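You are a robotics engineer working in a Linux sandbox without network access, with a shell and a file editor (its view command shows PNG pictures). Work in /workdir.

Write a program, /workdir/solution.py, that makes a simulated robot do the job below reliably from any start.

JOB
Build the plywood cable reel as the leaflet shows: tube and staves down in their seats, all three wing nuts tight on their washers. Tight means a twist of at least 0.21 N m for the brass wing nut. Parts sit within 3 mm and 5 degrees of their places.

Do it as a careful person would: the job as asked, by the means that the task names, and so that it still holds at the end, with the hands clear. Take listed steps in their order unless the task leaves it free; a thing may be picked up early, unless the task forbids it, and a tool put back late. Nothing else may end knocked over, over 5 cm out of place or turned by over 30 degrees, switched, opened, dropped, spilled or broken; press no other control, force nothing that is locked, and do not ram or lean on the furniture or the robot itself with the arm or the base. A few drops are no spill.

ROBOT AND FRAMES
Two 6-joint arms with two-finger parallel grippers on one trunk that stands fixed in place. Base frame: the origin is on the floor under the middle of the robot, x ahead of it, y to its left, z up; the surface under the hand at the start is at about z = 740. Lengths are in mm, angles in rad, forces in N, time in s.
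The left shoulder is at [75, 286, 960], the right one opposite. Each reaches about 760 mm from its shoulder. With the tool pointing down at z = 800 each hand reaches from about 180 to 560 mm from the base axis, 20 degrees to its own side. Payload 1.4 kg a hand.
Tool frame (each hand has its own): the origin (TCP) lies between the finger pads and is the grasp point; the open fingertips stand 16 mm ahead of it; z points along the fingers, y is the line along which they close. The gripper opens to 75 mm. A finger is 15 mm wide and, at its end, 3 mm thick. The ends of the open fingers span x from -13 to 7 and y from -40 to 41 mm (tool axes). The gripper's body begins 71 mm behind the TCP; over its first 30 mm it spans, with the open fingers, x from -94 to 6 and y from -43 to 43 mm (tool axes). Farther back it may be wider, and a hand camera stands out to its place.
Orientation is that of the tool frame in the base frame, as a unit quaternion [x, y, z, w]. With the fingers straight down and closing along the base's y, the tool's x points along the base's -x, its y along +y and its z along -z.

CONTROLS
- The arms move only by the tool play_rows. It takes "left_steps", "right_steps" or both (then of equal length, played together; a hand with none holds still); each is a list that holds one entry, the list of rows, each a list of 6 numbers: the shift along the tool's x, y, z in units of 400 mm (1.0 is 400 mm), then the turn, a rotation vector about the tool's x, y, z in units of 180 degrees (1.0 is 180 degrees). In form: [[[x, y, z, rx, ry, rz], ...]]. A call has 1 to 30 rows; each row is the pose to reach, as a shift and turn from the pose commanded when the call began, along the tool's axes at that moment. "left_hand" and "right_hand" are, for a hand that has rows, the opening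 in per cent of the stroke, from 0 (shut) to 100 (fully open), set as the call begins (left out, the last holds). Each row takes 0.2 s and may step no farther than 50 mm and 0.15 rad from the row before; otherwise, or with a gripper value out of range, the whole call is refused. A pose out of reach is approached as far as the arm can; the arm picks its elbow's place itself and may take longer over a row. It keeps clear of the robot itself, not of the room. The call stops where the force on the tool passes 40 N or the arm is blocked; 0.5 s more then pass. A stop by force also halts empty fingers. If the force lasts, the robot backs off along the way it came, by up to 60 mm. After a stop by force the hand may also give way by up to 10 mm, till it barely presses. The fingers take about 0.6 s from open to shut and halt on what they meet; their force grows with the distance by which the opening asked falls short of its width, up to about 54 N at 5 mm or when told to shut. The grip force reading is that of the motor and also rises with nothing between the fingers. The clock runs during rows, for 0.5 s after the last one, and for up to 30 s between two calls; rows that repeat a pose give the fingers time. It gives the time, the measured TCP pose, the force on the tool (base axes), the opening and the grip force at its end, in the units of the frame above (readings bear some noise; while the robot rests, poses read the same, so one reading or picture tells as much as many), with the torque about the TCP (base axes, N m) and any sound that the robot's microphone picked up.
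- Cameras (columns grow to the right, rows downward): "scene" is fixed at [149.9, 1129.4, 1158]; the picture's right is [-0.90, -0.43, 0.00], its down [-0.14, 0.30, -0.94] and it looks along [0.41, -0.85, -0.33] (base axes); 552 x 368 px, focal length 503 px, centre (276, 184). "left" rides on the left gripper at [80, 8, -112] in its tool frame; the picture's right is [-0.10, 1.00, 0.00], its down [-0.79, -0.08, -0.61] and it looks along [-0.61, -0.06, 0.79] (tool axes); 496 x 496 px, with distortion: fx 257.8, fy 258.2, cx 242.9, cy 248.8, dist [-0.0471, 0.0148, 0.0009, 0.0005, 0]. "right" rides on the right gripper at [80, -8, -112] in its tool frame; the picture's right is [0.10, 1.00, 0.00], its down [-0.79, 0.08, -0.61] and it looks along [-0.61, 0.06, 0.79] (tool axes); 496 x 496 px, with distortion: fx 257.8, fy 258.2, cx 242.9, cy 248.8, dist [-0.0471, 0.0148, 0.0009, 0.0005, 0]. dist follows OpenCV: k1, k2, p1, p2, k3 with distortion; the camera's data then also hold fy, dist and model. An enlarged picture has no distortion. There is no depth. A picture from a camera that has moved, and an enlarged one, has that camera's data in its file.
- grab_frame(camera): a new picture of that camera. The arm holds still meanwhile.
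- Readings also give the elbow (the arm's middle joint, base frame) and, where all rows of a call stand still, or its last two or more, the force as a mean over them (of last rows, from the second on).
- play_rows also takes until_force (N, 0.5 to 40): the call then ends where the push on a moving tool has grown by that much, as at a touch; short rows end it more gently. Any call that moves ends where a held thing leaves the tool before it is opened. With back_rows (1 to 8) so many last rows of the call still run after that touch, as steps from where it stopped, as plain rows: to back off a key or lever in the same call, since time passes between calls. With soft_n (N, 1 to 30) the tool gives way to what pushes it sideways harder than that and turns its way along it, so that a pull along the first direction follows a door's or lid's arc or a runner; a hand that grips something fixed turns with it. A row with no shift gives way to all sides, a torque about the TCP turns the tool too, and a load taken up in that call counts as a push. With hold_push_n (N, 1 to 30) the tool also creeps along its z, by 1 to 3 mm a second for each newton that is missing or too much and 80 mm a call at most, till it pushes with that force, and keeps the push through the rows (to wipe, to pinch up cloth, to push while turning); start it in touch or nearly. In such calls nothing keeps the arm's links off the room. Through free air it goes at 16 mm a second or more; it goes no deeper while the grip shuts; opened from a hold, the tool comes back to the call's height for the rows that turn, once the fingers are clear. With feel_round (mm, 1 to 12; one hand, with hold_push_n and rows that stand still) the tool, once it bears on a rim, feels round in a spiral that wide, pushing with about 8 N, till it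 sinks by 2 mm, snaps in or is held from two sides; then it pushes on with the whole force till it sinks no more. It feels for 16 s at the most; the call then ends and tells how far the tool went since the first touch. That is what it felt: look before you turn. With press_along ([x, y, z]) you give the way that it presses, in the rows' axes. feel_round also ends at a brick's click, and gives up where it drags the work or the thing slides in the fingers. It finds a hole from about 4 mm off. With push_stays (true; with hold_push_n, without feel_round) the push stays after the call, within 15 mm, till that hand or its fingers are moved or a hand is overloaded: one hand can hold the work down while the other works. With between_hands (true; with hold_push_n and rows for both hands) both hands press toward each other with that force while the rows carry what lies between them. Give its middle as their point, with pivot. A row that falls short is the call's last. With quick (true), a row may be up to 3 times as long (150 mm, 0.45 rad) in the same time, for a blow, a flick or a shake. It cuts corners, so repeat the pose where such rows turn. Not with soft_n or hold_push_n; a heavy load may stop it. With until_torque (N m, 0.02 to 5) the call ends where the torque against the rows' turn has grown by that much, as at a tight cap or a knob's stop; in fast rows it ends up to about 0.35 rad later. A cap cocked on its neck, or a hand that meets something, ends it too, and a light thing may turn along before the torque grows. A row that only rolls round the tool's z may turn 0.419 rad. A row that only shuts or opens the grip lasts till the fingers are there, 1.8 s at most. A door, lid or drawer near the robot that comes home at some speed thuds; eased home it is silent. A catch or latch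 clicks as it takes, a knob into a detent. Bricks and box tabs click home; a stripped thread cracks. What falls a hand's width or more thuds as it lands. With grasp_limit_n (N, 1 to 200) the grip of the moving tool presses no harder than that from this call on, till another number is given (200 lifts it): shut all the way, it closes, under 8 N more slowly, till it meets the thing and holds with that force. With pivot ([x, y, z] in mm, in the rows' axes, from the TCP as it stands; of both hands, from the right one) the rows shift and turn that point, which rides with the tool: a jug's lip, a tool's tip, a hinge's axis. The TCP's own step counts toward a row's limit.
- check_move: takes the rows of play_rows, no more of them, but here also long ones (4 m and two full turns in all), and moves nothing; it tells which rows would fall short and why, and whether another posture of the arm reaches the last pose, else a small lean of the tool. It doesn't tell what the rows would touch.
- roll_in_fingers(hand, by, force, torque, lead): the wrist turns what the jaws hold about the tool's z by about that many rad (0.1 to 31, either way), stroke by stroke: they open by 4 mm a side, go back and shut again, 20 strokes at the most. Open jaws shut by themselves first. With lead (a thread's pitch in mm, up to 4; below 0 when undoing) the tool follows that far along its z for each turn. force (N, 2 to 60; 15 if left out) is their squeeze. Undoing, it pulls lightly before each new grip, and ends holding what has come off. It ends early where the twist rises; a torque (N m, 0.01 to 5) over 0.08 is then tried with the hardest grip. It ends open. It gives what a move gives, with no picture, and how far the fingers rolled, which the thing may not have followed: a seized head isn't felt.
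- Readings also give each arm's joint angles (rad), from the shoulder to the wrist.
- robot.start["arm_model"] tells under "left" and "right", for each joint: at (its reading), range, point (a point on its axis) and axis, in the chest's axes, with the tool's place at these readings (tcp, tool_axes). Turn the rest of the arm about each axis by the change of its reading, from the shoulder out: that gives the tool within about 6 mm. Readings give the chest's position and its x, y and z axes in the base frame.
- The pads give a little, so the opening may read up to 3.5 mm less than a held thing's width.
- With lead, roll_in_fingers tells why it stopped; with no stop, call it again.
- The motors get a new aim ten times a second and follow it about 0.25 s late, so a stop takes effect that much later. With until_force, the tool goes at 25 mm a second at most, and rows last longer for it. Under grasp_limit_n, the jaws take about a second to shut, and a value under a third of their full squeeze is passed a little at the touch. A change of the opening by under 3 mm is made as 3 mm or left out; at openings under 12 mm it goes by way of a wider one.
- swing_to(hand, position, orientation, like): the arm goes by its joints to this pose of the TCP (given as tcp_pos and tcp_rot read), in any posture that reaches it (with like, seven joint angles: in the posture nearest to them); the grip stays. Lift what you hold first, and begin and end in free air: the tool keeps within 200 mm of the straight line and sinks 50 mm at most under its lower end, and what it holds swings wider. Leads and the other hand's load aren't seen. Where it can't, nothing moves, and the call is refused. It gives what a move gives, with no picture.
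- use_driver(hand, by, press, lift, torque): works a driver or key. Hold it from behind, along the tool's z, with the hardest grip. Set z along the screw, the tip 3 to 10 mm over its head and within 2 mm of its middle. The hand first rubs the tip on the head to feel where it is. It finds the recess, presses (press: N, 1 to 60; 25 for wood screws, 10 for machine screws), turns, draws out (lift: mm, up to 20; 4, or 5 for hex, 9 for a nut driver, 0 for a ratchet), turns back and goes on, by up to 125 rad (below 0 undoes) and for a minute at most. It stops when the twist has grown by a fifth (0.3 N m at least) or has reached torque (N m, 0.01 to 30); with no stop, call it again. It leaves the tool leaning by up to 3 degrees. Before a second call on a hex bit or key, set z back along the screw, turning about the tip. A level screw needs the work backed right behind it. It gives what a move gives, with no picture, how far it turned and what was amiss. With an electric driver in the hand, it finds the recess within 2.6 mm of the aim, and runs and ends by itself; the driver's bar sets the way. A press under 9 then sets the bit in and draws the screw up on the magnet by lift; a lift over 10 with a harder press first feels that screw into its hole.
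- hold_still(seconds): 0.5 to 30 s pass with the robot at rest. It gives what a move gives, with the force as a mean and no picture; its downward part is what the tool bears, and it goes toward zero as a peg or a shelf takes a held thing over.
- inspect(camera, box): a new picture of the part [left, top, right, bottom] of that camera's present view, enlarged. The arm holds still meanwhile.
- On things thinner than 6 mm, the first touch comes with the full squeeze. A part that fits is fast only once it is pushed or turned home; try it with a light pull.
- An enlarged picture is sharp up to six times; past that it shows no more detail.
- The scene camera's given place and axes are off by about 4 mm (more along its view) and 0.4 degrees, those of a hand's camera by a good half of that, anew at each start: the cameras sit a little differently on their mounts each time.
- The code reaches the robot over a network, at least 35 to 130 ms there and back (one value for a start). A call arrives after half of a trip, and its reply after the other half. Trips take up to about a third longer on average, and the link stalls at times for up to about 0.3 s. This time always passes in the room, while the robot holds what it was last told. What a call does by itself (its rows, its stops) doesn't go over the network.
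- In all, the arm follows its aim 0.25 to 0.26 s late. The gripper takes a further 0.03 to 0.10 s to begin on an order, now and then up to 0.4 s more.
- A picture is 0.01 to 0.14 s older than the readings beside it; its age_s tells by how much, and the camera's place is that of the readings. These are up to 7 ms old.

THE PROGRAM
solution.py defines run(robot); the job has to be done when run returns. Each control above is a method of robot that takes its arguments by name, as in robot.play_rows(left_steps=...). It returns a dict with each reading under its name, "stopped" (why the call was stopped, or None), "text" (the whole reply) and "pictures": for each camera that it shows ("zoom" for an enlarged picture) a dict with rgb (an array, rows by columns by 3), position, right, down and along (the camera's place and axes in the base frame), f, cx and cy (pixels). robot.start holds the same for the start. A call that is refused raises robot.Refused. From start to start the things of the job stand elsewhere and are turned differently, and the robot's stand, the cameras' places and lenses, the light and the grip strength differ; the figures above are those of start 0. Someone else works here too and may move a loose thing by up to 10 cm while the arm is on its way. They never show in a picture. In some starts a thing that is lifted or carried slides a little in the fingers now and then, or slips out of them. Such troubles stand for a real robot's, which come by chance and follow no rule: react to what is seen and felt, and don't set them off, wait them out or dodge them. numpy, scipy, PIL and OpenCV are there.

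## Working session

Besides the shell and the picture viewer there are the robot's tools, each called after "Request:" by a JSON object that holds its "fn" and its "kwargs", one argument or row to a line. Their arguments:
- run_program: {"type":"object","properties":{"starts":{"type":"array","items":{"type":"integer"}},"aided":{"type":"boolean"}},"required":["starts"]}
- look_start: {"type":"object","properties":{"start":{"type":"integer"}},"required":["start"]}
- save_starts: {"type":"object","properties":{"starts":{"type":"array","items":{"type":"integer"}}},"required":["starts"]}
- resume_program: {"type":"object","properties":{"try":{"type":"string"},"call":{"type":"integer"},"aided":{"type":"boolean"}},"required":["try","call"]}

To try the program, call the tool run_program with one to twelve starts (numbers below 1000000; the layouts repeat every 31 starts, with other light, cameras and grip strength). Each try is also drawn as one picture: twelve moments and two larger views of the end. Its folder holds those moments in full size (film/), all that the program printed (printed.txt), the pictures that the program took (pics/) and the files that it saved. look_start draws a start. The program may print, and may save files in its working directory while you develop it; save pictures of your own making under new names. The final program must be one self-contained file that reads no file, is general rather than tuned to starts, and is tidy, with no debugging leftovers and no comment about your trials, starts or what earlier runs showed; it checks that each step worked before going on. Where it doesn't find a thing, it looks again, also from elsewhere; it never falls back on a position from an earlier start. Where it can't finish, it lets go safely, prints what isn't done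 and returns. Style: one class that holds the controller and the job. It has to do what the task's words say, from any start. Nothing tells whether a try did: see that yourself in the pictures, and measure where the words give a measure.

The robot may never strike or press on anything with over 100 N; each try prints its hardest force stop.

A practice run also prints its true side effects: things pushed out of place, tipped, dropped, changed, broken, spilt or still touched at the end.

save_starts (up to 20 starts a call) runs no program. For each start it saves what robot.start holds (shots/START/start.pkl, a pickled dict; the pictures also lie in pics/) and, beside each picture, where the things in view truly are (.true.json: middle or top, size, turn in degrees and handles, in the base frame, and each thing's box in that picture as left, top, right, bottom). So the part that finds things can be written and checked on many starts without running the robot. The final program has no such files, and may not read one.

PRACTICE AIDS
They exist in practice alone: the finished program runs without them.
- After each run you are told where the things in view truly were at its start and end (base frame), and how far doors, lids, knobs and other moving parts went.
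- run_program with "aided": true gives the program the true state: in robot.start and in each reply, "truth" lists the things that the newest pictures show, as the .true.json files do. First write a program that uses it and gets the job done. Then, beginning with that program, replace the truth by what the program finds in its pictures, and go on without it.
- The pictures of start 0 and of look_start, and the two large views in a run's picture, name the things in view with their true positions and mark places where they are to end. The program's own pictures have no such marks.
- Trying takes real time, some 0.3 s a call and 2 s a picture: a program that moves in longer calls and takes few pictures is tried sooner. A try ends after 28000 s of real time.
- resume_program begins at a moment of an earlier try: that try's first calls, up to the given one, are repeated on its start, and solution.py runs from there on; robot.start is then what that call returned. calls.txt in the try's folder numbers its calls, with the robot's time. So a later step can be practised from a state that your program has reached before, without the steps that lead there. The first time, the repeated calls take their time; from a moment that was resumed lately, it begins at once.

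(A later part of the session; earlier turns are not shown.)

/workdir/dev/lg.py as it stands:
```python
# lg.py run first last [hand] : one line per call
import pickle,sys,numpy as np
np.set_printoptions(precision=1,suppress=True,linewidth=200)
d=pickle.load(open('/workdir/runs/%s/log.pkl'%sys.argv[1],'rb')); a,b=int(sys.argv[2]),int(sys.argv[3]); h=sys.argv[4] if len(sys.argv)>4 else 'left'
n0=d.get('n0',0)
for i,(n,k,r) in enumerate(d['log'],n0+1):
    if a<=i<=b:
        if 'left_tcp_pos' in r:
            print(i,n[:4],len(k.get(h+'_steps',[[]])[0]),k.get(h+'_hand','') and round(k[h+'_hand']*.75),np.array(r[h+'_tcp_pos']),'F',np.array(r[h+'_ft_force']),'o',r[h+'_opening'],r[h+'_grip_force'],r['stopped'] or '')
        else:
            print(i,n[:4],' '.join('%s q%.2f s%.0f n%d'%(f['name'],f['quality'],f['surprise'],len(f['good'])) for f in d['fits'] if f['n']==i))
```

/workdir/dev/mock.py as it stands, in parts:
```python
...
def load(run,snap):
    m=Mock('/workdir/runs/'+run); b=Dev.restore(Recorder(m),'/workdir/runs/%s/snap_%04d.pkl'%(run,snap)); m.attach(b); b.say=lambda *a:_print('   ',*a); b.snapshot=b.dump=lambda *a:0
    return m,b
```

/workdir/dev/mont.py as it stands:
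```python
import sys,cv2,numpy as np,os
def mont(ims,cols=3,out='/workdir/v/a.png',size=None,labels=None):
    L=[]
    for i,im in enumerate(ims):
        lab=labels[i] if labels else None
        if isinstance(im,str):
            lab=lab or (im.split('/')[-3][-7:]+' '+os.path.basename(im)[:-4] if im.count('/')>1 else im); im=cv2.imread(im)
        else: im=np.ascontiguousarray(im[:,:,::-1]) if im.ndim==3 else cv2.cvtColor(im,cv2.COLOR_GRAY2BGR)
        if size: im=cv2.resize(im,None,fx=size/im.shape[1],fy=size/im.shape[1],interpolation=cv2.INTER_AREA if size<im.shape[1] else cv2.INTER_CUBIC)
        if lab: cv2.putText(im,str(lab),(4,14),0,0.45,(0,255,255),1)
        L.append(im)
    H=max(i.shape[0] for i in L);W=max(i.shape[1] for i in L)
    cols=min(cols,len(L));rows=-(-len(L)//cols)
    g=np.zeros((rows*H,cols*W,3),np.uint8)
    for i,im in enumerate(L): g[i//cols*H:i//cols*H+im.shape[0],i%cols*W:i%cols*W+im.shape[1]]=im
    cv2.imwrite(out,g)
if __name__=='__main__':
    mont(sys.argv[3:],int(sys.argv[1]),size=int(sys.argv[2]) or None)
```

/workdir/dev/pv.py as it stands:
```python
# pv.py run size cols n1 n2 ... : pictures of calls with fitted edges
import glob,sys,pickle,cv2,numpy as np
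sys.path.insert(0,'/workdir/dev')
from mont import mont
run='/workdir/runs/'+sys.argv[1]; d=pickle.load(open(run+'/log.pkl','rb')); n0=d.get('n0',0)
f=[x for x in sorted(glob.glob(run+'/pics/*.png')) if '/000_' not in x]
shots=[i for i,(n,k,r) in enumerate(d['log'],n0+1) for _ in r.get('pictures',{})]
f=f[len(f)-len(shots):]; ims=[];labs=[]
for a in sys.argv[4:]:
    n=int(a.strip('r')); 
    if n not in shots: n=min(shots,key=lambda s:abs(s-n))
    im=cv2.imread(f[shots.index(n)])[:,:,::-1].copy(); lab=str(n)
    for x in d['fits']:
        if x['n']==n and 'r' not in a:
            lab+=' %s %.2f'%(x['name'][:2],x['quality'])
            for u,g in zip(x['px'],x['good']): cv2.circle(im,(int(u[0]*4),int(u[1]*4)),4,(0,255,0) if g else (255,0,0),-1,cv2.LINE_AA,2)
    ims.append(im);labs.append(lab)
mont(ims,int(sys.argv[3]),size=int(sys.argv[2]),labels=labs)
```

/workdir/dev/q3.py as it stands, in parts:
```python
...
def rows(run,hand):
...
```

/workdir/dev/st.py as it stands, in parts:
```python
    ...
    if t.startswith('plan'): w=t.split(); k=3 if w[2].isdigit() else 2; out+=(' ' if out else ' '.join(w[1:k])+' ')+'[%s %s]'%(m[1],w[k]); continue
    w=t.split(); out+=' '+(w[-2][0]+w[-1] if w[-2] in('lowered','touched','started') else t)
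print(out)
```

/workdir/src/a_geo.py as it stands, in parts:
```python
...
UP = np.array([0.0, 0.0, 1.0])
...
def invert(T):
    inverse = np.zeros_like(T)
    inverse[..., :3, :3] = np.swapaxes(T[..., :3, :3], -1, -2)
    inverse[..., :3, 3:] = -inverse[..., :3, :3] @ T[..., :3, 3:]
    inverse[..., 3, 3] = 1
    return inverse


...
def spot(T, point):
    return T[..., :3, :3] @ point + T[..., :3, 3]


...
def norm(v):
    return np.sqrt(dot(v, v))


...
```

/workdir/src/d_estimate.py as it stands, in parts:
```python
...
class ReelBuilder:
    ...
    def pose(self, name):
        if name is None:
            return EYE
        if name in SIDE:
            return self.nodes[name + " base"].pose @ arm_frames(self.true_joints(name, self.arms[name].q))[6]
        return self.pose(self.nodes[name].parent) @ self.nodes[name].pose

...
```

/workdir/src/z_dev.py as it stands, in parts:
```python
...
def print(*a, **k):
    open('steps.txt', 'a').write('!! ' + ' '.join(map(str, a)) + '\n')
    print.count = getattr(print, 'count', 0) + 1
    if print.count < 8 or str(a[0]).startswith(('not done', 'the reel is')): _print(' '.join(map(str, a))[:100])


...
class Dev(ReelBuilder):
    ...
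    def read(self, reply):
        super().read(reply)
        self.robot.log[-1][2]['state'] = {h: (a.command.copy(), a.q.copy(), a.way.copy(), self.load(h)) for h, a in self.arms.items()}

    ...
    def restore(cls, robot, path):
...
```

```bash
cd /workdir; sed -i "s/if w\[-2\] in(/if len(w)>1 and w[-2] in(/" dev/st.py; for s in 43 56 47 52; do echo == $s; python3 dev/st.py 032_start$s; done
```

```text
== 43
 survey [21 r12/10] [35 r216/8] END 42 72s
nut 0 [42 l56/18] [50 l226/14] END 60 110s
 stationed [355.  56. 747.] [73 l5/4] [80 l240/4] l6.33 ST(-0.4,0.3,0.1) END 98 171s
stave 2 [98 r3/0] [106 r154/0] l6.46 ST(-0.7,0.4,-1.2) END 124 201s
stave 1 [124 r12/2] [132 r154/2] l6.53 ST(-0.4,-0.2,-1.0) END 155 236s
stave 0 [155 r78/13] [164 r154/13] [170 r132/2] [177 r154/3] t1.45 l1.44 l6.57 ST(-0.1,-0.3,-1.1) END 208 303s
top [208 l116/2] [217 l120/2] l8.73 ST(0.5,0.5,-0.3) END 237 347s
hub [237 r12/4] [247 r216/2] l11.67 ST(-0.1,-0.1,-1.0) END 264 382s
washer 1 [264 r3/17] [275 r240/8] l5.55 ST(-0.5,0.1,-0.2) END 291 414s
washer 0 [291 r4/17] [299 r240/8] l5.59 ST(-0.5,-0.2,-0.2) END 311 441s
washer 2 [311 r4/17] [320 r240/9] t0.76 l0.5 l5.43 ST(-0.2,0.6,-0.2) END 349 480s
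nut 1 [349 r54/48] [357 r226/41] [366 r2/21] [375 r226/16] [381 l1/5] [390 l226/2] l2.76 s-5.66 -5.7 -6.2 -6.6 -7.1 -7.6 -8.1 -8.6 -9.1 -9.7(0.) -10.2(0.04) -10.6(0.05) -11.1(0.35) END 479 722s
nut 2 [479 r28/44] [488 r226/40] [497 r2/21] [506 r226/18] [512 l1/5] [521 l226/2] l3.23 s-5.89 -5.7 -6.1 -6.6 !! STOP 554 row 9 (left hand): the held thing left the tool; ; !! STOP 569 row 7 (left hand): the held thing left the tool; ; -8.0 -8.6 !! STOP 591 row 1 (left hand): the held thing left the tool; ; -9.2 !! STOP 607 row 8 (left hand): the held thing left the tool; ; !! STOP 618 row 1 (left hand): the held thing left the tool; ; -9.8(0.04) -10.1(0.06) !! STOP 645 row 1 (left hand): the held thing left the tool; ; -10.7(0.03) !! STOP 666 row 7 (left hand): the held thing left the tool; ; -11.1(0.35) END 681 1085s
nut 0 [681 r2/23] [694 r226/20] [700 l1/7] [709 l226/4] l5.21 s-6.0 -5.8 -6.2 -6.6 -7.2 -7.6 -8.2 -8.6 -9.2 -9.7(0.02) -10.2(0.07) -10.7(0.04) -11.1(0.39) END 800 1297s
 AGAIN nut 0 [-11.08   0.87] -11.1(0.63) AFTER nut 0 [-11.05   0.44] AGAIN nut 1 [-11.03   1.26] -11.1(0.47) AFTER nut 1 [-11.15   0.82] AGAIN nut 2 [-11.17   1.15] -11.2(0.7) AFTER nut 2 [-11.36   0.69] !! the reel is built and its nuts are tight;
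== 56
 survey stationed [449. 291. 747.] [32 l25/4] [41 l240/3] l6.01 ST(0.4,0.5,-0.2) END 65 84s
stave 2 [65 l29/5] [72 l154/5] l7.1 ST(0.2,0.2,-0.9) END 96 120s
stave 0 [96 l132/2] [104 l154/2] l6.77 ST(-1.0,0.3,-0.6) END 128 155s
stave 1 [128 r84/12] [138 r154/12] [144 l132/2] [156 l154/2] l7.07 ST(-0.1,-0.2,-0.8) END 173 219s
top [173 l1/2] [182 l120/2] l13.52 ST(-0.4,0.2,-0.2) END 198 251s
hub [198 l141/4] [207 l216/1] l12.65 ST(0.5,-0.2,-0.9) END 228 282s
washer 2 [228 l3/15] [237 l240/4] l6.44 ST(-0.2,0.3,0.1) END 252 311s
washer 0 [252 l3/16] [262 l240/5] l6.22 ST(-0.3,-0.1,-0.1) END 274 339s
washer 1 [274 l3/16] [285 l240/6] l5.44 ST(-0.1,-0.1,0.1) END 301 370s
nut 2 [301 l152/48] [309 l226/47] [315 r150/36] !! the nut 2 is not where it was; [322 r2/20] [330 r226/17] !! the nut 2 doesn't look right in the fingers; [337 l1/5] [346 l226/1] l4.93 s-6.46 -5.9 -6.2 -6.6 -7.1 -7.6 -8.1 -8.7 -9.2 -9.6(0.05) -10.2(0.05) -10.6(0.06) -11.1(0.37) END 436 615s
nut 1 [436 l22/44] !! TEXT 437 left hand row 9 (row 9: meet the robot's body; short by 11.0 mm and 0.0 rad); [438 l23/44] !! TEXT 439 left hand row 1 (row 1: meet the robot's body; short by 4.0 mm and 0.035 rad); !! TEXT 442 left hand row 1 (row 1: meet the robot's body; short by 7.0 mm and 0.035 rad); !! TEXT 444 left hand row 1 (row 1: meet the robot's body; short by 4.0 mm and 0.017 rad); !! TEXT 446 left hand row 1 (row 1: meet the robot's body; short by 5.0 mm and 0.017 rad); !! TEXT 448 left hand row 1 (row 1: meet the robot's body; short by 5.0 mm and 0.017 rad); !! TEXT 450 left hand row 1 (row 1: meet the robot's body; short by 4.0 mm and 0.017 rad); !! TEXT 452 left hand row 1 (row 1: meet the robot's body; short by 6.0 mm and 0.017 rad); !! TEXT 454 left hand row 2 (row 2: meet the robot's body; short by 7.0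 mm and 0.035 rad); !! the jaws missed the nut 1; !! TEXT 460 left hand row 1 (row 1: meet the robot's body; short by 6.0 mm and 0.035 rad); [461 r32/45] [471 r226/41] [481 r2/20] [489 r226/17] [495 l1/5] [504 l226/1] l5.34 s-6.11 -5.9 -6.4 -6.9 -7.3 -7.9 -8.4 -8.8 -9.4 -9.9(0.07) -10.4(0.04) -10.9(0.09) -11.2(0.39) END 595 883s
nut 0 [595 r25/44] [604 r226/40] [613 r2/21] [623 r226/16] [629 l1/5] [639 l226/2] l5.63 s-6.18 !! TEXT 652 left hand row 1 (row 1: the arm can't take that pose from this posture; short ; -5.6 -6.0 -6.5 -6.9 -7.4 -7.9 -8.4 -8.9 -9.4 -9.9(0.02) -10.4(-0.01) -10.9(0.37) END 724 1118s
 AGAIN nut 0 [-11.19   1.13] !! STOP 731 row 1 (left hand): the held thing left the tool; ; AGAIN nut 1 [-11.31   1.69] -11.3(0.63) AFTER nut 1 [-11.31   1.23] AGAIN nut 2 [-11.28   1.23] -11.3(0.55) AFTER nut 2 [-11.59   0.81] !! the reel is built and its nuts are tight;
== 47
 survey stationed [421. 262. 747.] [32 l6/11] [39 l240/11] l5.67 ST(-0.2,0.4,0.3) END 60 92s
stave 1 [60 l32/4] [70 l154/2] t1.83 l1.81 t1.34 l1.55 t1.4 l1.31 t1.63 l1.73 t1.22 l1.59 !! the stave 1 doesn't go in; [162 l154/9] t2.82 l2.92 ST(-0.0,-1.1,-1.8) END 187 208s
stave 0 [187 l133/6] [196 l154/5] l6.41 ST(0.2,-0.5,-0.7) END 217 244s
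stave 2 [217 r55/18] [227 r154/23] [234 r139/13] [243 r154/13] [249 l12/2] [260 l154/2] l4.87 ST(0.1,0.1,-0.9) END 276 334s
top [276 l111/2] [285 l120/2] l7.3 ST(-0.5,-0.3,-0.0) END 297 366s
hub [297 l157/4] [307 l216/2] l8.86 ST(0.6,0.1,-1.0) END 324 397s
washer 2 [324 l141/15] [333 l240/6] l4.94 ST(-0.1,0.3,-0.3) END 355 432s
washer 0 [355 l141/16] [367 l240/6] l4.96 ST(-0.1,0.5,-0.3) END 392 475s
washer 1 [392 l141/16] [401 l240/6] l4.65 ST(0.1,0.2,-0.1) END 421 508s
nut 0 [421 r2/21] [432 r226/17] [438 l1/5] [448 l226/1] l4.04 s-5.89 -5.7 -6.1 -6.5 -7.0 -7.5 -7.9 -8.5 !! STOP 500 row 1 (left hand): the held thing left the tool; ; -9.0 !! STOP 520 row 2 (left hand): the held thing left the tool; ; -9.9(-0.03) -10.5(0.03) -10.9(0.36) END 554 742s
nut 1 [554 r5/34] [568 r226/31] [575 r2/21] [588 r226/17] [594 l1/5] [603 l226/1] l3.42 s-4.94 -5.3 -5.8 -6.3 -6.9 -7.3 -7.8 -8.3 -8.8 -9.4 -9.9(0.06) -10.4(0.03) -10.8(0.42) END 693 989s
nut 2 [693 l47/51] [701 l226/47] [711 r2/25] [721 r226/20] [727 l1/7] [737 l226/4] l2.7 s-5.35 -5.4 -5.9 -6.4 -6.9 -7.4 -7.9 -8.4 -8.9 -9.4 -9.9(0.05) -10.4(0.02) -10.9(0.38) END 818 1228s
 AGAIN nut 0 [-11.03  -1.74] -11.0(0.67) AFTER nut 0 [-11.16  -2.19] AGAIN nut 1 [-11.22   0.99] -11.1(0.53) AFTER nut 1 [-11.34   0.58] AGAIN nut 2 [-11.11   1.13] -11.0(0.52) AFTER nut 2 [-11.15   0.74] !! the reel is built and its nuts are tight;
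== 52
 survey stationed [452. 324. 747.] [32 l6/11] [39 l240/11] [45 l2/0] [52 l240/0] l6.02 ST(-0.8,0.1,-1.1) END 67 108s
stave 1 [67 l12/2] [75 l154/2] l5.28 ST(-0.7,0.2,-0.9) END 95 140s
stave 0 [95 l132/3] [102 l154/2] l5.72 ST(-0.5,0.6,-0.4) END 126 176s
stave 2 [126 r70/13] [135 r154/15] !! STOP 136 row 7 (right hand): the held thing left the tool; ; [141 l147/20] [141 l152/17] [153 l154/14] [160 l12/2] [167 l154/3] l6.1 ST(0.0,-0.1,-0.8) END 179 261s
top [179 l99/3] [188 l120/4] l8.88 ST(0.6,-0.7,-0.7) END 203 295s
hub [203 l135/4] [214 l216/2] l10.6 ST(-0.3,-0.2,-0.9) END 242 337s
washer 1 [242 l4/15] [255 l240/6] l5.54 ST(-0.0,-0.1,-0.4) END 273 375s
washer 0 [273 l4/15] [282 l240/7] l5.45 ST(0.4,0.5,-0.3) END 294 404s
washer 2 [294 l4/15] [303 l240/7] l5.64 ST(-0.4,0.4,-0.2) END 318 433s
nut 0 [318 r149/33] !! TEXT 320 right hand row 15 (row 15: meet the robot's body; short by 14.0 mm and 0.035 r; [321 r80/33] !! TEXT 322 right hand row 3 (row 3: meet the robot's body; short by 9.0 mm and 0.105 rad); !! TEXT 329 right hand row 8 (row 8: meet the robot's body; short by 7.0 mm and 0.0 rad); [330 r226/29] [339 l0/5] !! the jaws missed the nut 0; [354 l0/10] !! the jaws missed the nut 0; [365 l0/13] [367 l0/13] [377 l226/2] l1.13 s-5.65 -5.5 -6.0 -6.5 -7.0 -7.5 -8.0 -8.5 -9.0 -9.5(-0.05) -10.0(0.03) -10.5(-0.) -11.0(0.41) END 461 690s
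nut 2 [461 r29/44] [469 r226/40] [478 r2/20] [487 r226/17] [493 l1/5] [503 l226/1] l5.05 s-5.45 -5.5 -5.9 -6.5 -6.9 -7.4 -7.9 -8.4 -8.9 -9.4 -9.9(-0.03) -10.4(0.) -10.8(0.36) END 592 922s
nut 1 [592 l2/26] [602 l226/20] [608 l0/7] [617 l226/3] l4.79 s-5.31 -5.6 -6.0 -6.5 -7.1 -7.6 -8.1 -8.5 -9.1 -9.5(0.02) -10.1(0.) -10.6(0.01) -11.0(0.39) END 702 1112s
 AGAIN nut 0 [-11.59  -1.97] -11.4(0.66) AFTER nut 0 [-11.66  -2.3 ] AGAIN nut 1 [-11.08  -2.09] !! STOP 723 row 4 (left hand): the held thing left the tool; ; AGAIN nut 2 [-11.05   1.52] -10.9(0.52) AFTER nut 2 [-11.04   1.05] !! the reel is built and its nuts are tight;
```

```bash
cd /workdir; python3 dev/lg.py 032_start43 540 572 | cut -c1-150; python3 dev/lg.py 032_start52 126 142 right | cut -c1-150; cat > dev/tr.py <<'E'
# tr.py run word a b : truth of things whose name has the word, when it changes
import pickle,sys
d=pickle.load(open('/workdir/runs/%s/log.pkl'%sys.argv[1],'rb')); last=None
for i,(n,k,r) in enumerate(d['log'],d.get('n0',0)+1):
    if int(sys.argv[3])<=i<=int(sys.argv[4]):
        s=[(tuple(int(x) for x in t.get('centre',t.get('top'))),int(t.get('yaw',0)),int(t.get('tilt',0))) for t in r.get('truth') or [] if sys.argv[2] in t['name']]
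        if s!=last: print(i,n[:4],*s)
        last=s
E
python3 dev/tr.py 032_start52 stave 126 153
```

```text
540 play 10  [309.6  30.8 915.3] F [-3.6  5.4 -1.1] o 41.2 0.0 
541 insp hub q0.93 s1 n113 washer 0 q0.97 s0 n35 washer 2 q0.93 s0 n15 nut 2 q0.94 s0 n125
542 play 1 0.0 [309.7  31.2 915.3] F [-3.4  5.1 -0.6] o 10.9 26.4 
543 play 10  [311.   33.9 916. ] F [-5.8  3.8 -0.4] o 9.9 29.2 
544 play 1 41 [309.9  33.1 915.4] F [-5.5  3.6 -0.2] o 40.7 0.0 
545 play 10  [309.6  30.6 914.8] F [-3.3  5.5 -1.7] o 40.7 0.1 
546 insp hub q0.95 s1 n112 washer 0 q0.97 s0 n34 washer 2 q0.93 s0 n15 nut 2 q0.95 s2 n124
547 play 3  [308.   31.1 914.2] F [-4.6  6.5 -1.6] o 40.7 0.1 
548 play 1 0.0 [308.2  30.4 914.4] F [-2.7  5.1 -0.2] o 10.9 26.7 
549 play 11  [312.4  35.1 917.2] F [-5.3  4.7 -0.2] o 2.1 30.7 
550 play 1 41 [310.7  33.4 915.8] F [-4.7  3.2 -1.2] o 40.9 0.1 
551 play 10  [309.1  30.8 914.5] F [-3.8  7.1 -2. ] o 40.9 0.1 
552 insp hub q0.95 s1 n110 washer 0 q1.00 s0 n34 washer 2 q0.93 s0 n15 nut 2 q0.90 s0 n126
553 play 1 0.0 [309.2  30.8 914.5] F [-2.8  4.1  0. ] o 10.9 26.5 
554 play 10  [316.   31.9 916.1] F [ 0.9 -0.4  0.7] o 0.0 12.1 stopped in row 9 (left hand): the held thing left the tool; the commanded pose is now t
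555 swin 0  [315.8  31.7 916.3] F [-0.2 -0.6 -1.2] o 0.0 13.4 
556 play 1 41 [327.4  21.8 918.4] F [-2.3  1.1 -1.7] o 41.2 0.0 
557 play 30  [320.   25.9 925.1] F [ 3.7 -3.4  0.5] o 41.4 0.4 
558 play 30  [315.9  27.2 933.6] F [-4.2  5.5 -1.9] o 41.2 0.1 
559 play 30  [310.8  31.1 945.4] F [-5.6  5.2 -2.2] o 41.2 0.1 
560 play 4  [310.2  32.2 962.7] F [-3.8  4.1 -3.8] o 41.2 0.1 
561 play 2 41 [309.8  31.5 964.1] F [ 2.4 -2.5 -0.4] o 41.2 0.1 
562 insp hub q0.89 s1 n116 washer 0 q0.97 s0 n36 washer 1 q1.00 s2 n28 washer 2 q1.00 s0 n12 nut 2 q0.98 s4 n130
563 play 5  [308.2  32.3 937.6] F [ 0.4 -1.   3.3] o 41.2 0.0 
564 play 1 41 [308.3  32.2 937.5] F [ 1.  -0.5  2.7] o 41.2 0.0 
565 play 3  [307.5  29.4 912.5] F [-0.1 -0.4  1.4] o 41.2 0.1 
566 insp hub q0.93 s1 n111 washer 0 q1.00 s0 n31 washer 2 q0.93 s1 n15 nut 2 q0.78 s1 n129
567 play 4  [308.5  30.2 913.7] F [-4.6  5.4 -2. ] o 41.2 0.0 
568 play 1 0.0 [308.2  30.1 913.7] F [-2.6  4.4 -0.6] o 10.9 27.2 
569 play 11  [308.5  36.8 916.2] F [ 0.  -0.3 -0.6] o 1.9 31.6 stopped in row 7 (left hand): the held thing left the tool; the commanded pose is now t
570 swin 0  [308.4  36.7 916.3] F [-1.1  1.  -1.8] o 1.9 31.5 
571 play 1 41 [308.6  36.8 916.5] F [ 3.7 -2.8  0.7] o 40.9 0.1 
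572 play 30  [309.3  33.9 926.5] F [-4.8  5.6 -1.6] o 40.9 0.1 
126 insp reel q0.81 s1 n188 rod 1 q0.77 s0 n88 rod 2 q0.76 s1 n86 stave 0 q0.77 s0 n117
127 play 0  [ 265.2 -441.7  999.8] F [1.1 0.3 0.8] o 75.0 0.0 
128 play 16 30 [ 608.1 -162.   898.1] F [-8.8 -5.1  0.8] o 29.7 0.0 
129 insp stave 2 q0.90 s2 n103
130 play 9  [ 628.4 -174.7  855.1] F [-9.6 -3.   0.9] o 29.7 0.2 
131 play 2  [ 630.7 -172.9  853.8] F [-0.3 -0.5 -1. ] o 29.7 0.0 
132 insp stave 2 q0.98 s3 n60
133 play 1 0.0 [ 630.8 -173.   854. ] F [-1.2 -0.1  0.6] o 11.3 51.0 
134 play 10  [ 608.5 -163.4  895.7] F [ 8.1  4.3 -3.6] o 11.3 51.1 
135 insp stave 2 q0.96 s3 n53
136 play 16  [ 528.8 -162.   899.7] F [-0.4 -0.4 -0.1] o 0.0 39.7 stopped in row 7 (right hand): the held thing left the tool; the commanded pose is n
137 swin 0  [ 529.1 -161.9  900. ] F [ 0.8 -0.1 -1.2] o 0.0 39.0 
138 play 8 75 [ 387.5 -137.7  986.8] F [-0.3 -1.  -3.4] o 75.0 0.1 
139 grab stave 2 q0.77 s0 n172
140 play 7 75 [ 424.7 -273.2  986.7] F [0.5 1.2 1.1] o 75.0 0.1 
141 grab stave 2 q0.78 s2 n158
142 play 13  [ 267.1 -441.3 1000.8] F [ 4.6 -1.7  2.6] o 75.0 0.1 
126 insp ((506, 319, 809), -3, 0) ((427, 370, 809), 117, 0) ((617, -185, 803), 58, 0)
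133 play ((506, 319, 809), -3, 0) ((427, 370, 809), 117, 0) ((618, -184, 803), 58, 1)
134 play ((506, 319, 809), -3, 0) ((427, 370, 809), 117, 0) ((596, -176, 844), 58, 2)
136 play ((506, 319, 809), -3, 0) ((427, 370, 809), 117, 0) ((589, -102, 760), 160, 90)
137 swin ((506, 319, 809), -3, 0) ((427, 370, 809), 117, 0) ((586, -101, 760), -20, 90)
138 play ((506, 319, 809), -3, 0) ((427, 370, 809), 117, 0) ((584, -100, 760), -20, 90)
146 play ((506, 319, 809), -3, 0) ((427, 370, 809), 117, 0) ((585, -100, 760), -20, 90)
147 play ((506, 319, 809), -3, 0) ((427, 370, 809), 117, 0) ((584, -100, 760), -20, 90)
151 play ((506, 319, 809), -3, 0) ((427, 370, 809), 117, 0) ((586, -101, 760), -22, 90)
152 play ((506, 319, 809), -3, 0) ((427, 370, 809), 117, 0) ((567, -93, 791), -24, 90)
```

```bash
cd /workdir; cat > dev/ns.py <<'E'
# where the rod axis sits in the tool frame around closed strokes
exec(open('/workdir/dev/replay.py').read()); print=_print
class R: n=0; t=0
for run in sys.argv[1:]:
    d=pickle.load(open('/workdir/runs/%s/log.pkl'%run,'rb')); snaps=sorted(glob.glob('/workdir/runs/%s/snap_*.pkl'%run))[-3:]; a=0
    for sn in snaps:
        b=Dev.restore(R(),sn); e=int(sn[-8:-4]); rows=[]
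        def place(i):
            c,q,w,_=d['log'][i-1][2]['state']['left']; b.arms['left'].q,b.arms['left'].way=q,w; T=b.pose('left')
            rod=min((b.pose('rod %d'%k) for k in range(3)),key=lambda P:norm((P-T)[:2,3]))
            tip=spot(T,np.array([2,0,16.0])); p=spot(invert(T),np.r_[rod[:2,3],tip[2]+2]); return np.r_[p[:2],tip[2]-rod[2,3]]
        for i in range(max(a,e-170),e):
            n,k,r=d['log'][i-1]; n2,k2,r2=d['log'][i]
            if n=='play_rows' and k.get('left_hand')==0 and n2=='play_rows' and k2.get('quick') and r['left_tcp_pos'][2]>890:
                j=i-1
                while 'state' not in d['log'][j-1][2]: j-=1
                rows.append(np.r_[i,place(j),place(i),place(i+1),r['left_opening'],r2['left_opening']])
        a=e; rows=np.array(rows); 
        if not len(rows): continue
        print(run,e,'n',len(rows),'mean',rows[:,1:].mean(0).round(1))
        for r in rows:
            if r[-1]<8.5: print('      ',r.round(1))
E
OMP_NUM_THREADS=1 python3 dev/ns.py 032_start43 032_start47 032_start52 032_start56
```

```text
032_start43 479 n 8 mean [ 3.7 -0.  -3.7  3.4  0.2 -3.7  0.5 -0.3 -3.2 11.   8.5]
       [430.    3.9  -0.6  -4.3   2.3  -0.1  -4.   -2.5  -0.4  -2.5  10.9   2.1]
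       [441.    2.7   0.1  -5.4   2.1   0.   -5.3  -1.1  -0.6  -2.3  10.9   1.9]
032_start43 681 n 8 mean [ 2.3  0.5 -3.   1.9  0.7 -2.7  0.9 -1.1 -1.9  9.9  6.1]
       [548.    2.3   0.2  -2.4   1.7   0.8  -2.2  -0.4  -1.    0.6  10.9   2.1]
       [553.    2.8   1.   -1.7   2.9   0.9  -2.   -0.6  -5.7  -0.4  10.9   0. ]
       [568.    1.1   0.9  -2.9   0.4   0.3  -2.9  -1.2  -0.   -0.3  10.9   1.9]
       [586.    2.2   1.3  -3.2  -0.    0.9  -0.8   0.3  -0.6  -1.5   1.9   2.1]
032_start43 800 n 8 mean [ 3.4 -0.2 -4.3  3.4  0.3 -3.9  1.9 -0.2 -4.2 11.4 11. ]
032_start47 554 n 8 mean [ 3.3  0.  -3.2  3.   0.6 -2.9  3.  -1.1 -3.2 11.2 10.9]
032_start47 693 n 9 mean [ 4.4  0.4 -2.8  4.5  0.6 -2.6  1.4 -1.1 -2.4 11.2 10. ]
       [658.    3.1   1.7  -3.6   3.    0.7  -3.4  -1.6  -1.5  -0.9  11.1   2. ]
032_start47 818 n 9 mean [ 4.9 -0.1 -3.7  5.1  0.6 -3.3  4.  -1.3 -3.6 11.4 11.2]
032_start52 461 n 8 mean [ 3.6 -2.  -4.7  3.6 -0.3 -3.9  1.7  0.6 -4.2 11.4 11.3]
032_start52 592 n 9 mean [ 3.3 -1.2 -5.8  3.4  0.3 -4.8  1.1  0.1 -5.  11.7 11.5]
032_start52 702 n 8 mean [ 3.6 -1.6 -6.   3.8 -0.6 -4.7  2.9  1.1 -4.9 11.9 11.8]
032_start56 436 n 8 mean [ 3.6 -1.  -4.9  3.5  0.3 -4.7  3.5  0.1 -5.1 11.8 11.6]
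032_start56 595 n 8 mean [ 2.7 -1.4 -5.   3.1 -0.1 -4.5  3.9  0.5 -4.9 11.8 11.7]
032_start56 724 n 9 mean [ 4.5 -1.5 -6.1  4.9 -0.2 -5.7  3.1  0.6 -6.3 12.2 12. ]
```

```bash
cd /workdir; python3 dev/lg.py 032_start47 496 501 | cut -c1-120; python3 dev/lg.py 032_start47 516 521 | cut -c1-120; python3 dev/lg.py 032_start43 585 592 | cut -c1-120; python3 dev/lg.py 032_start43 640 646 | cut -c1-120;python3 dev/lg.py 032_start43 661 667 | cut -c1-120; python3 dev/lg.py 032_start52 336 378 | cut -c1-120; python3 dev/tr.py 032_start52 nut 318 378
```

```text
496 play 11  [393.6 303.9 909.1] F [-5.9 -1.3  1.4] o 11.2 29.8 
497 play 1 41 [394.1 304.1 909.1] F [-4.9 -1.1 -0.2] o 41.2 0.0 
498 play 10  [394.5 303.9 909. ] F [-6.6  1.2 -1. ] o 41.2 0.1 
499 insp top q0.89 s0 n19 hub q0.88 s1 n69 washer 1 q1.00 s0 n35 nut 0 q0.97 s1 n125
500 play 1 0.0 [395.2 310.  910.3] F [-0.2  0.3 -0.1] o 2.1 31.7 stopped in row 1 (left hand): the held thing left the t
501 swin 0  [395.  310.8 910.1] F [-0.8  0.  -0.4] o 2.1 31.8 
516 play 7  [395.4 302.5 909. ] F [6.8 0.1 1.3] o 10.8 30.5 
517 play 7  [395.1 302.  908.6] F [ 7.3 -1.1  2.6] o 10.8 30.4 
518 play 7  [394.6 301.9 908.8] F [-4.1 -1.1  1.3] o 10.8 29.6 
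519 play 7  [393.6 302.5 909.6] F [-6.8 -2.8 -0.2] o 10.8 29.1 
520 play 2  [393.6 305.2 913.4] F [-0.7  0.1  0.1] o 1.7 30.7 stopped in row 2 (left hand): the held thing left the tool
521 swin 0  [393.7 305.4 913.4] F [ 2.7 -0.1  0.6] o 1.7 31.2 
585 insp hub q0.90 s3 n59 washer 0 q1.00 s0 n35 washer 1 q0.86 s1 n22 washer 2 q1.00 s0 n30 nut 2 q0.98 s2 n127
586 play 1 0.0 [307.8  28.8 915.9] F [-3.3  3.9 -0.6] o 1.9 52.5 
587 play 11  [311.6  34.8 915.1] F [-6.3  4.1  0.7] o 2.1 33.2 
588 play 1 41 [309.6  32.9 914.5] F [-4.8  2.5 -0.8] o 40.9 0.0 
589 play 10  [309.2  30.9 912.8] F [-4.3  5.  -1.4] o 40.9 0.1 
590 insp hub q0.95 s1 n118 washer 0 q1.00 s0 n35 nut 2 q0.94 s0 n125
591 play 1 0.0 [308.7  30.6 915.8] F [-1.6  2.9  2.1] o 2.1 35.2 stopped in row 1 (left hand): the held thing left the t
592 swin 0  [308.6  30.7 916.2] F [ 0.   0.5 -0.5] o 2.1 31.7 
640 play 7  [310.   34.2 910.4] F [-4.2  2.7  0.8] o 10.9 26.8 
641 play 5  [310.1  33.7 910.6] F [-5.5  4.9 -0.1] o 10.9 26.7 
642 play 1 41 [309.9  32.9 910.5] F [-6.1  4.2 -1.3] o 40.9 0.0 
643 play 10  [310.2  29.4 911.2] F [-2.2  4.3 -0.9] o 40.9 0.0 
644 insp hub q0.95 s1 n117 washer 0 q0.97 s0 n36 washer 2 q1.00 s0 n12 nut 2 q0.93 s0 n119
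645 play 1 0.0 [308.5  30.2 914.6] F [0.1 0.4 0.7] o 5.0 31.8 stopped in row 1 (left hand): the held thing left the tool
646 swin 0  [308.3  30.1 914.8] F [ 0.8  1.1 -0.9] o 5.0 32.0 
661 play 1 41 [310.5  33.3 910.5] F [-5.8  4.2 -1.6] o 41.4 0.2 
662 play 10  [308.4  29.8 910.2] F [-3.2  5.7 -1.5] o 41.4 0.0 
663 insp hub q0.95 s0 n111 washer 0 q0.87 s0 n36 washer 2 q0.93 s0 n15 nut 2 q0.90 s2 n118
664 play 3  [307.7  30.1 910.3] F [-4.3  5.8 -1.2] o 41.4 0.1 
665 play 1 0.0 [307.1  29.5 910.2] F [-3.8  5.  -0.7] o 10.9 25.9 
666 play 7  [309.9  26.9 914.3] F [ 0.1  0.9 -0.9] o 0.0 11.9 stopped in row 7 (left hand): the held thing left the tool
667 swin 0  [309.9  26.8 914.4] F [ 1.3 -0.4 -0.2] o 0.0 12.1 
336 play 0  [262.6 439.9 999.5] F [3.3 1.6 0.6] o 35.9 0.0 
337 grab nut 0 q0.71 s0 n129
338 play 0  [262.5 439.8 999.5] F [2.6 0.6 1.2] o 35.9 0.2 
339 grab nut 0 q0.70 s2 n122
340 play 0  [262.1 439.7 999.6] F [2.1 1.5 1.6] o 35.9 0.1 
341 play 23 32 [ 363.8 -145.3  819.8] F [-5.2  7.9  0.5] o 31.7 0.1 
342 insp nut 0 q0.91 s2 n130
343 play 10  [ 367.6 -152.6  772.9] F [-4.5  7.5  1.9] o 31.7 0.1 
344 play 2  [ 368.2 -152.4  778. ] F [-4.7  7.7 -0.7] o 31.7 0.1 
345 play 4  [ 367.7 -151.3  770. ] F [-7.1  8.7  1.2] o 31.7 0.1 
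346 play 2  [ 368.7 -151.   773.4] F [-2.7  1.7 -0.5] o 31.7 0.0 
347 play 2  [ 369.7 -151.9  777.4] F [-5.2  7.  -0.4] o 31.7 0.0 
348 play 4  [ 367.7 -152.1  772. ] F [  7.5 -11.2  -2.1] o 31.7 0.0 
349 play 5  [ 367.5 -151.   763.1] F [-0.7  1.7  3.4] o 31.7 0.0 
350 insp nut 0 q0.99 s1 n127
351 play 1 0.0 [ 367.7 -151.4  763.2] F [-2.   2.1  2.9] o 2.3 31.6 
352 play 1 32 [ 360.5 -157.   763.6] F [-5.9  6.3  2.8] o 31.3 0.1 
353 play 1 32 [ 363.3 -164.7  775. ] F [-1.7  3.2  1.3] o 31.3 0.1 
354 play 9  [ 364.4 -142.5  819. ] F [-0.8 -0.4 -3.2] o 31.3 0.1 
355 play 2 32 [ 362.7 -143.8  818.4] F [-1.9  0.8 -0.9] o 31.3 0.0 
356 insp nut 0 q0.92 s1 n132
357 play 10  [ 365.4 -151.1  775.4] F [-4.8  7.3  0.6] o 31.3 0.1 
358 play 4  [ 366.1 -147.8  772.8] F [ 4.  -5.  -2.7] o 31.3 0.1 
359 play 2  [ 366.8 -146.7  774.9] F [-2.2  2.3 -0.8] o 31.3 0.0 
360 play 6  [ 364.8 -144.6  762.9] F [-4.4  5.3  3.3] o 31.3 0.1 
361 insp nut 0 q0.98 s4 n127
362 play 1 0.0 [ 365.  -144.5  762.9] F [-6.   8.2  2.3] o 2.1 31.6 
363 play 1 32 [ 359.2 -148.9  763.4] F [-8.   8.6  2.1] o 30.8 0.0 
364 play 1 32 [ 361.1 -155.2  772.7] F [ 1.1 -1.5  1.2] o 31.1 0.1 
365 play 9  [ 361.9 -138.8  817.9] F [ 1.6 -2.7 -3.3] o 31.1 0.1 
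366 play 2 32 [ 360.  -140.6  818.5] F [ 5.8 -7.9 -1. ] o 31.1 0.0 
367 insp nut 0 q0.89 s13 n132
368 play 4 32 [ 349.8 -127.1  817.6] F [ 5.7 -9.1 -1.3] o 31.1 0.1 
369 insp nut 0 q0.93 s4 n126
370 play 9  [ 353.7 -135.1  773.9] F [-6.   8.9  1.6] o 31.1 0.0 
371 play 3  [ 354.9 -133.8  771. ] F [ 0.7 -1.4  2.1] o 31.1 0.0 
372 play 3  [ 353.7 -130.1  770.4] F [-3.3  3.4  2.2] o 31.1 0.0 
373 play 5  [ 351.6 -128.1  762.6] F [-3.7  5.1  3.2] o 31.1 0.0 
374 insp nut 0 q0.93 s2 n127
375 play 1 0.0 [ 353.  -127.6  762.2] F [-6.4  9.7  3.8] o 12.4 30.3 
376 play 9  [ 349.7 -123.2  816.1] F [ 0.5  0.6 -3.9] o 12.4 30.1 
377 insp nut 0 q0.94 s2 n103
378 play 21  [428.3 282.7 948.6] F [ 6.1 -0.3  1.5] o 12.4 30.1 
318 insp ((506, 26, 745), 174, 113) ((324, -29, 749), 114, 0) ((333, 189, 745), 46, 113)
328 play ((506, 26, 745), 174, 113) ((326, -31, 749), 114, 0) ((333, 189, 745), 46, 113)
329 play ((506, 26, 745), 174, 113) ((313, -37, 783), 114, 0) ((333, 189, 745), 46, 113)
330 swin ((506, 26, 745), 174, 113) ((312, -37, 782), 114, 1) ((333, 189, 745), 46, 113)
331 play ((506, 26, 745), 174, 113) ((358, -148, 798), 129, 0) ((333, 189, 745), 46, 113)
332 play ((506, 26, 745), 174, 113) ((377, -136, 760), 129, 1) ((333, 189, 745), 46, 113)
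333 play ((506, 26, 745), 174, 113) ((372, -139, 749), 129, 1) ((333, 189, 745), 46, 113)
334 play ((506, 26, 745), 174, 113) ((371, -139, 749), 129, 0) ((333, 189, 745), 46, 113)
351 play ((506, 26, 745), 174, 113) ((368, -134, 749), 129, 1) ((333, 189, 745), 46, 113)
352 play ((506, 26, 745), 174, 113) ((368, -134, 749), 129, 0) ((333, 189, 745), 46, 113)
362 play ((506, 26, 745), 174, 113) ((358, -120, 749), 128, 0) ((333, 189, 745), 46, 113)
375 play ((506, 26, 745), 174, 113) ((359, -119, 749), 128, 2) ((333, 189, 745), 46, 113)
376 play ((506, 26, 745), 174, 113) ((356, -114, 801), 128, 2) ((333, 189, 745), 46, 113)
378 play ((506, 26, 745), 174, 113) ((424, 279, 940), -108, 1) ((333, 189, 745), 46, 113)
```

```bash
cd /workdir; python3 dev/pv.py 032_start52 440 3 350r 361r 374r 377r 500r 501r; cp v/a.png v/b.png; python3 - <<'E'
exec(open('/workdir/dev/replay.py').read()); print=_print
for run,ns in (('032_start52',(350,361,374,377,499,502,613,616)),('032_start47',(499,444,447,600,602,733,736)),('032_start43',(387,389,518,520,706,708)),('032_start56',(343,345,501,503,636,638))):
    d=pickle.load(open('/workdir/runs/%s/log.pkl'%run,'rb'))
    class R: n=0;t=0
    b=Dev.restore(R(),sorted(glob.glob('/workdir/runs/%s/snap_*.pkl'%run))[-1])
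    for f in d['fits']:
        if any(abs(f['n']-n)<=1 for n in ns) and f['name'].startswith('nut') and f['camera']=='left':
            P=b.nodes['left camera'].pose@f['pose']; p=spot(P,3*UP)
            print(run,f['n'],p.round(1),'axis',P[:3,2].round(2),'wing',P[:3,1].round(2))
E
```

```text
032_start52 350 [ 6.4  0.6 12.3] axis [-0.26 -0.01 -0.97] wing [-0.97  0.    0.26]
032_start52 361 [ 4.9 -0.6 12.7] axis [-0.25 -0.   -0.97] wing [-0.97 -0.    0.25]
032_start52 374 [ 2.3  0.4 13.5] axis [-0.25 -0.01 -0.97] wing [-0.97  0.    0.25]
032_start52 377 [ 2.2 -0.1 13.3] axis [-0.25  0.03 -0.97] wing [-0.97  0.    0.25]
032_start52 500 [ 1.9  0.3 13.2] axis [-0.26 -0.01 -0.97] wing [ 0.97  0.   -0.26]
032_start52 503 [ 2.1 -0.2 13. ] axis [-0.26 -0.   -0.97] wing [ 0.97  0.   -0.26]
032_start52 614 [ 1.  -0.5 13.4] axis [-0.26  0.   -0.97] wing [-0.97  0.    0.26]
032_start52 617 [ 1.3 -0.1 13.2] axis [-0.26 -0.   -0.97] wing [-0.97  0.    0.26]
032_start47 445 [-0.4 -0.2 13.7] axis [-0.24  0.01 -0.97] wing [ 0.97 -0.   -0.24]
032_start47 448 [-0.  -0.1 13.3] axis [-0.25  0.   -0.97] wing [ 0.97 -0.01 -0.25]
032_start47 499 [ 6.4 -0.6 15.9] axis [-0.26  0.   -0.97] wing [ 0.96 -0.05 -0.26]
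032_start47 600 [ 1.3 -0.3 13.4] axis [-0.26 -0.   -0.97] wing [ 0.97  0.   -0.26]
032_start47 603 [ 1.6 -0.1 13.1] axis [-0.26 -0.   -0.97] wing [ 0.97  0.   -0.26]
032_start47 734 [ 0.9  0.4 13.5] axis [-0.26  0.   -0.97] wing [ 0.97 -0.   -0.26]
032_start47 737 [ 1.3 -0.1 13.2] axis [-0.26 -0.01 -0.97] wing [ 0.97 -0.   -0.26]
032_start43 387 [ 0.4  1.  12.8] axis [-0.26 -0.   -0.97] wing [ 0.97 -0.   -0.26]
032_start43 390 [ 0.6 -0.  12.6] axis [-0.26 -0.01 -0.97] wing [ 0.97  0.   -0.26]
032_start43 518 [ 0.7  0.3 13. ] axis [-0.26  0.   -0.97] wing [ 0.97 -0.   -0.26]
032_start43 521 [ 0.9 -0.  12.8] axis [-0.26  0.02 -0.97] wing [ 0.97 -0.   -0.26]
032_start43 706 [ 1.4  0.5 13. ] axis [-0.26  0.   -0.97] wing [ 0.97 -0.   -0.26]
032_start43 709 [ 1.8 -0.1 12.5] axis [-0.25 -0.01 -0.97] wing [ 0.97 -0.   -0.25]
032_start56 343 [ 1.7 -1.1 13.5] axis [-0.26  0.01 -0.97] wing [ 0.97  0.   -0.26]
032_start56 346 [ 2.1  0.1 13.2] axis [-0.26 -0.   -0.97] wing [ 0.97  0.   -0.26]
032_start56 501 [ 1.7 -0.2 13.5] axis [-0.26 -0.   -0.97] wing [ 0.97  0.   -0.26]
032_start56 504 [ 1.8  0.1 13.5] axis [-0.26 -0.   -0.97] wing [ 0.97  0.   -0.26]
032_start56 636 [ 0.8 -0.4 13.7] axis [-0.26 -0.   -0.97] wing [ 0.97 -0.   -0.26]
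032_start56 639 [ 1.   0.1 13.6] axis [-0.26 -0.   -0.97] wing [ 0.97 -0.   -0.26]
```

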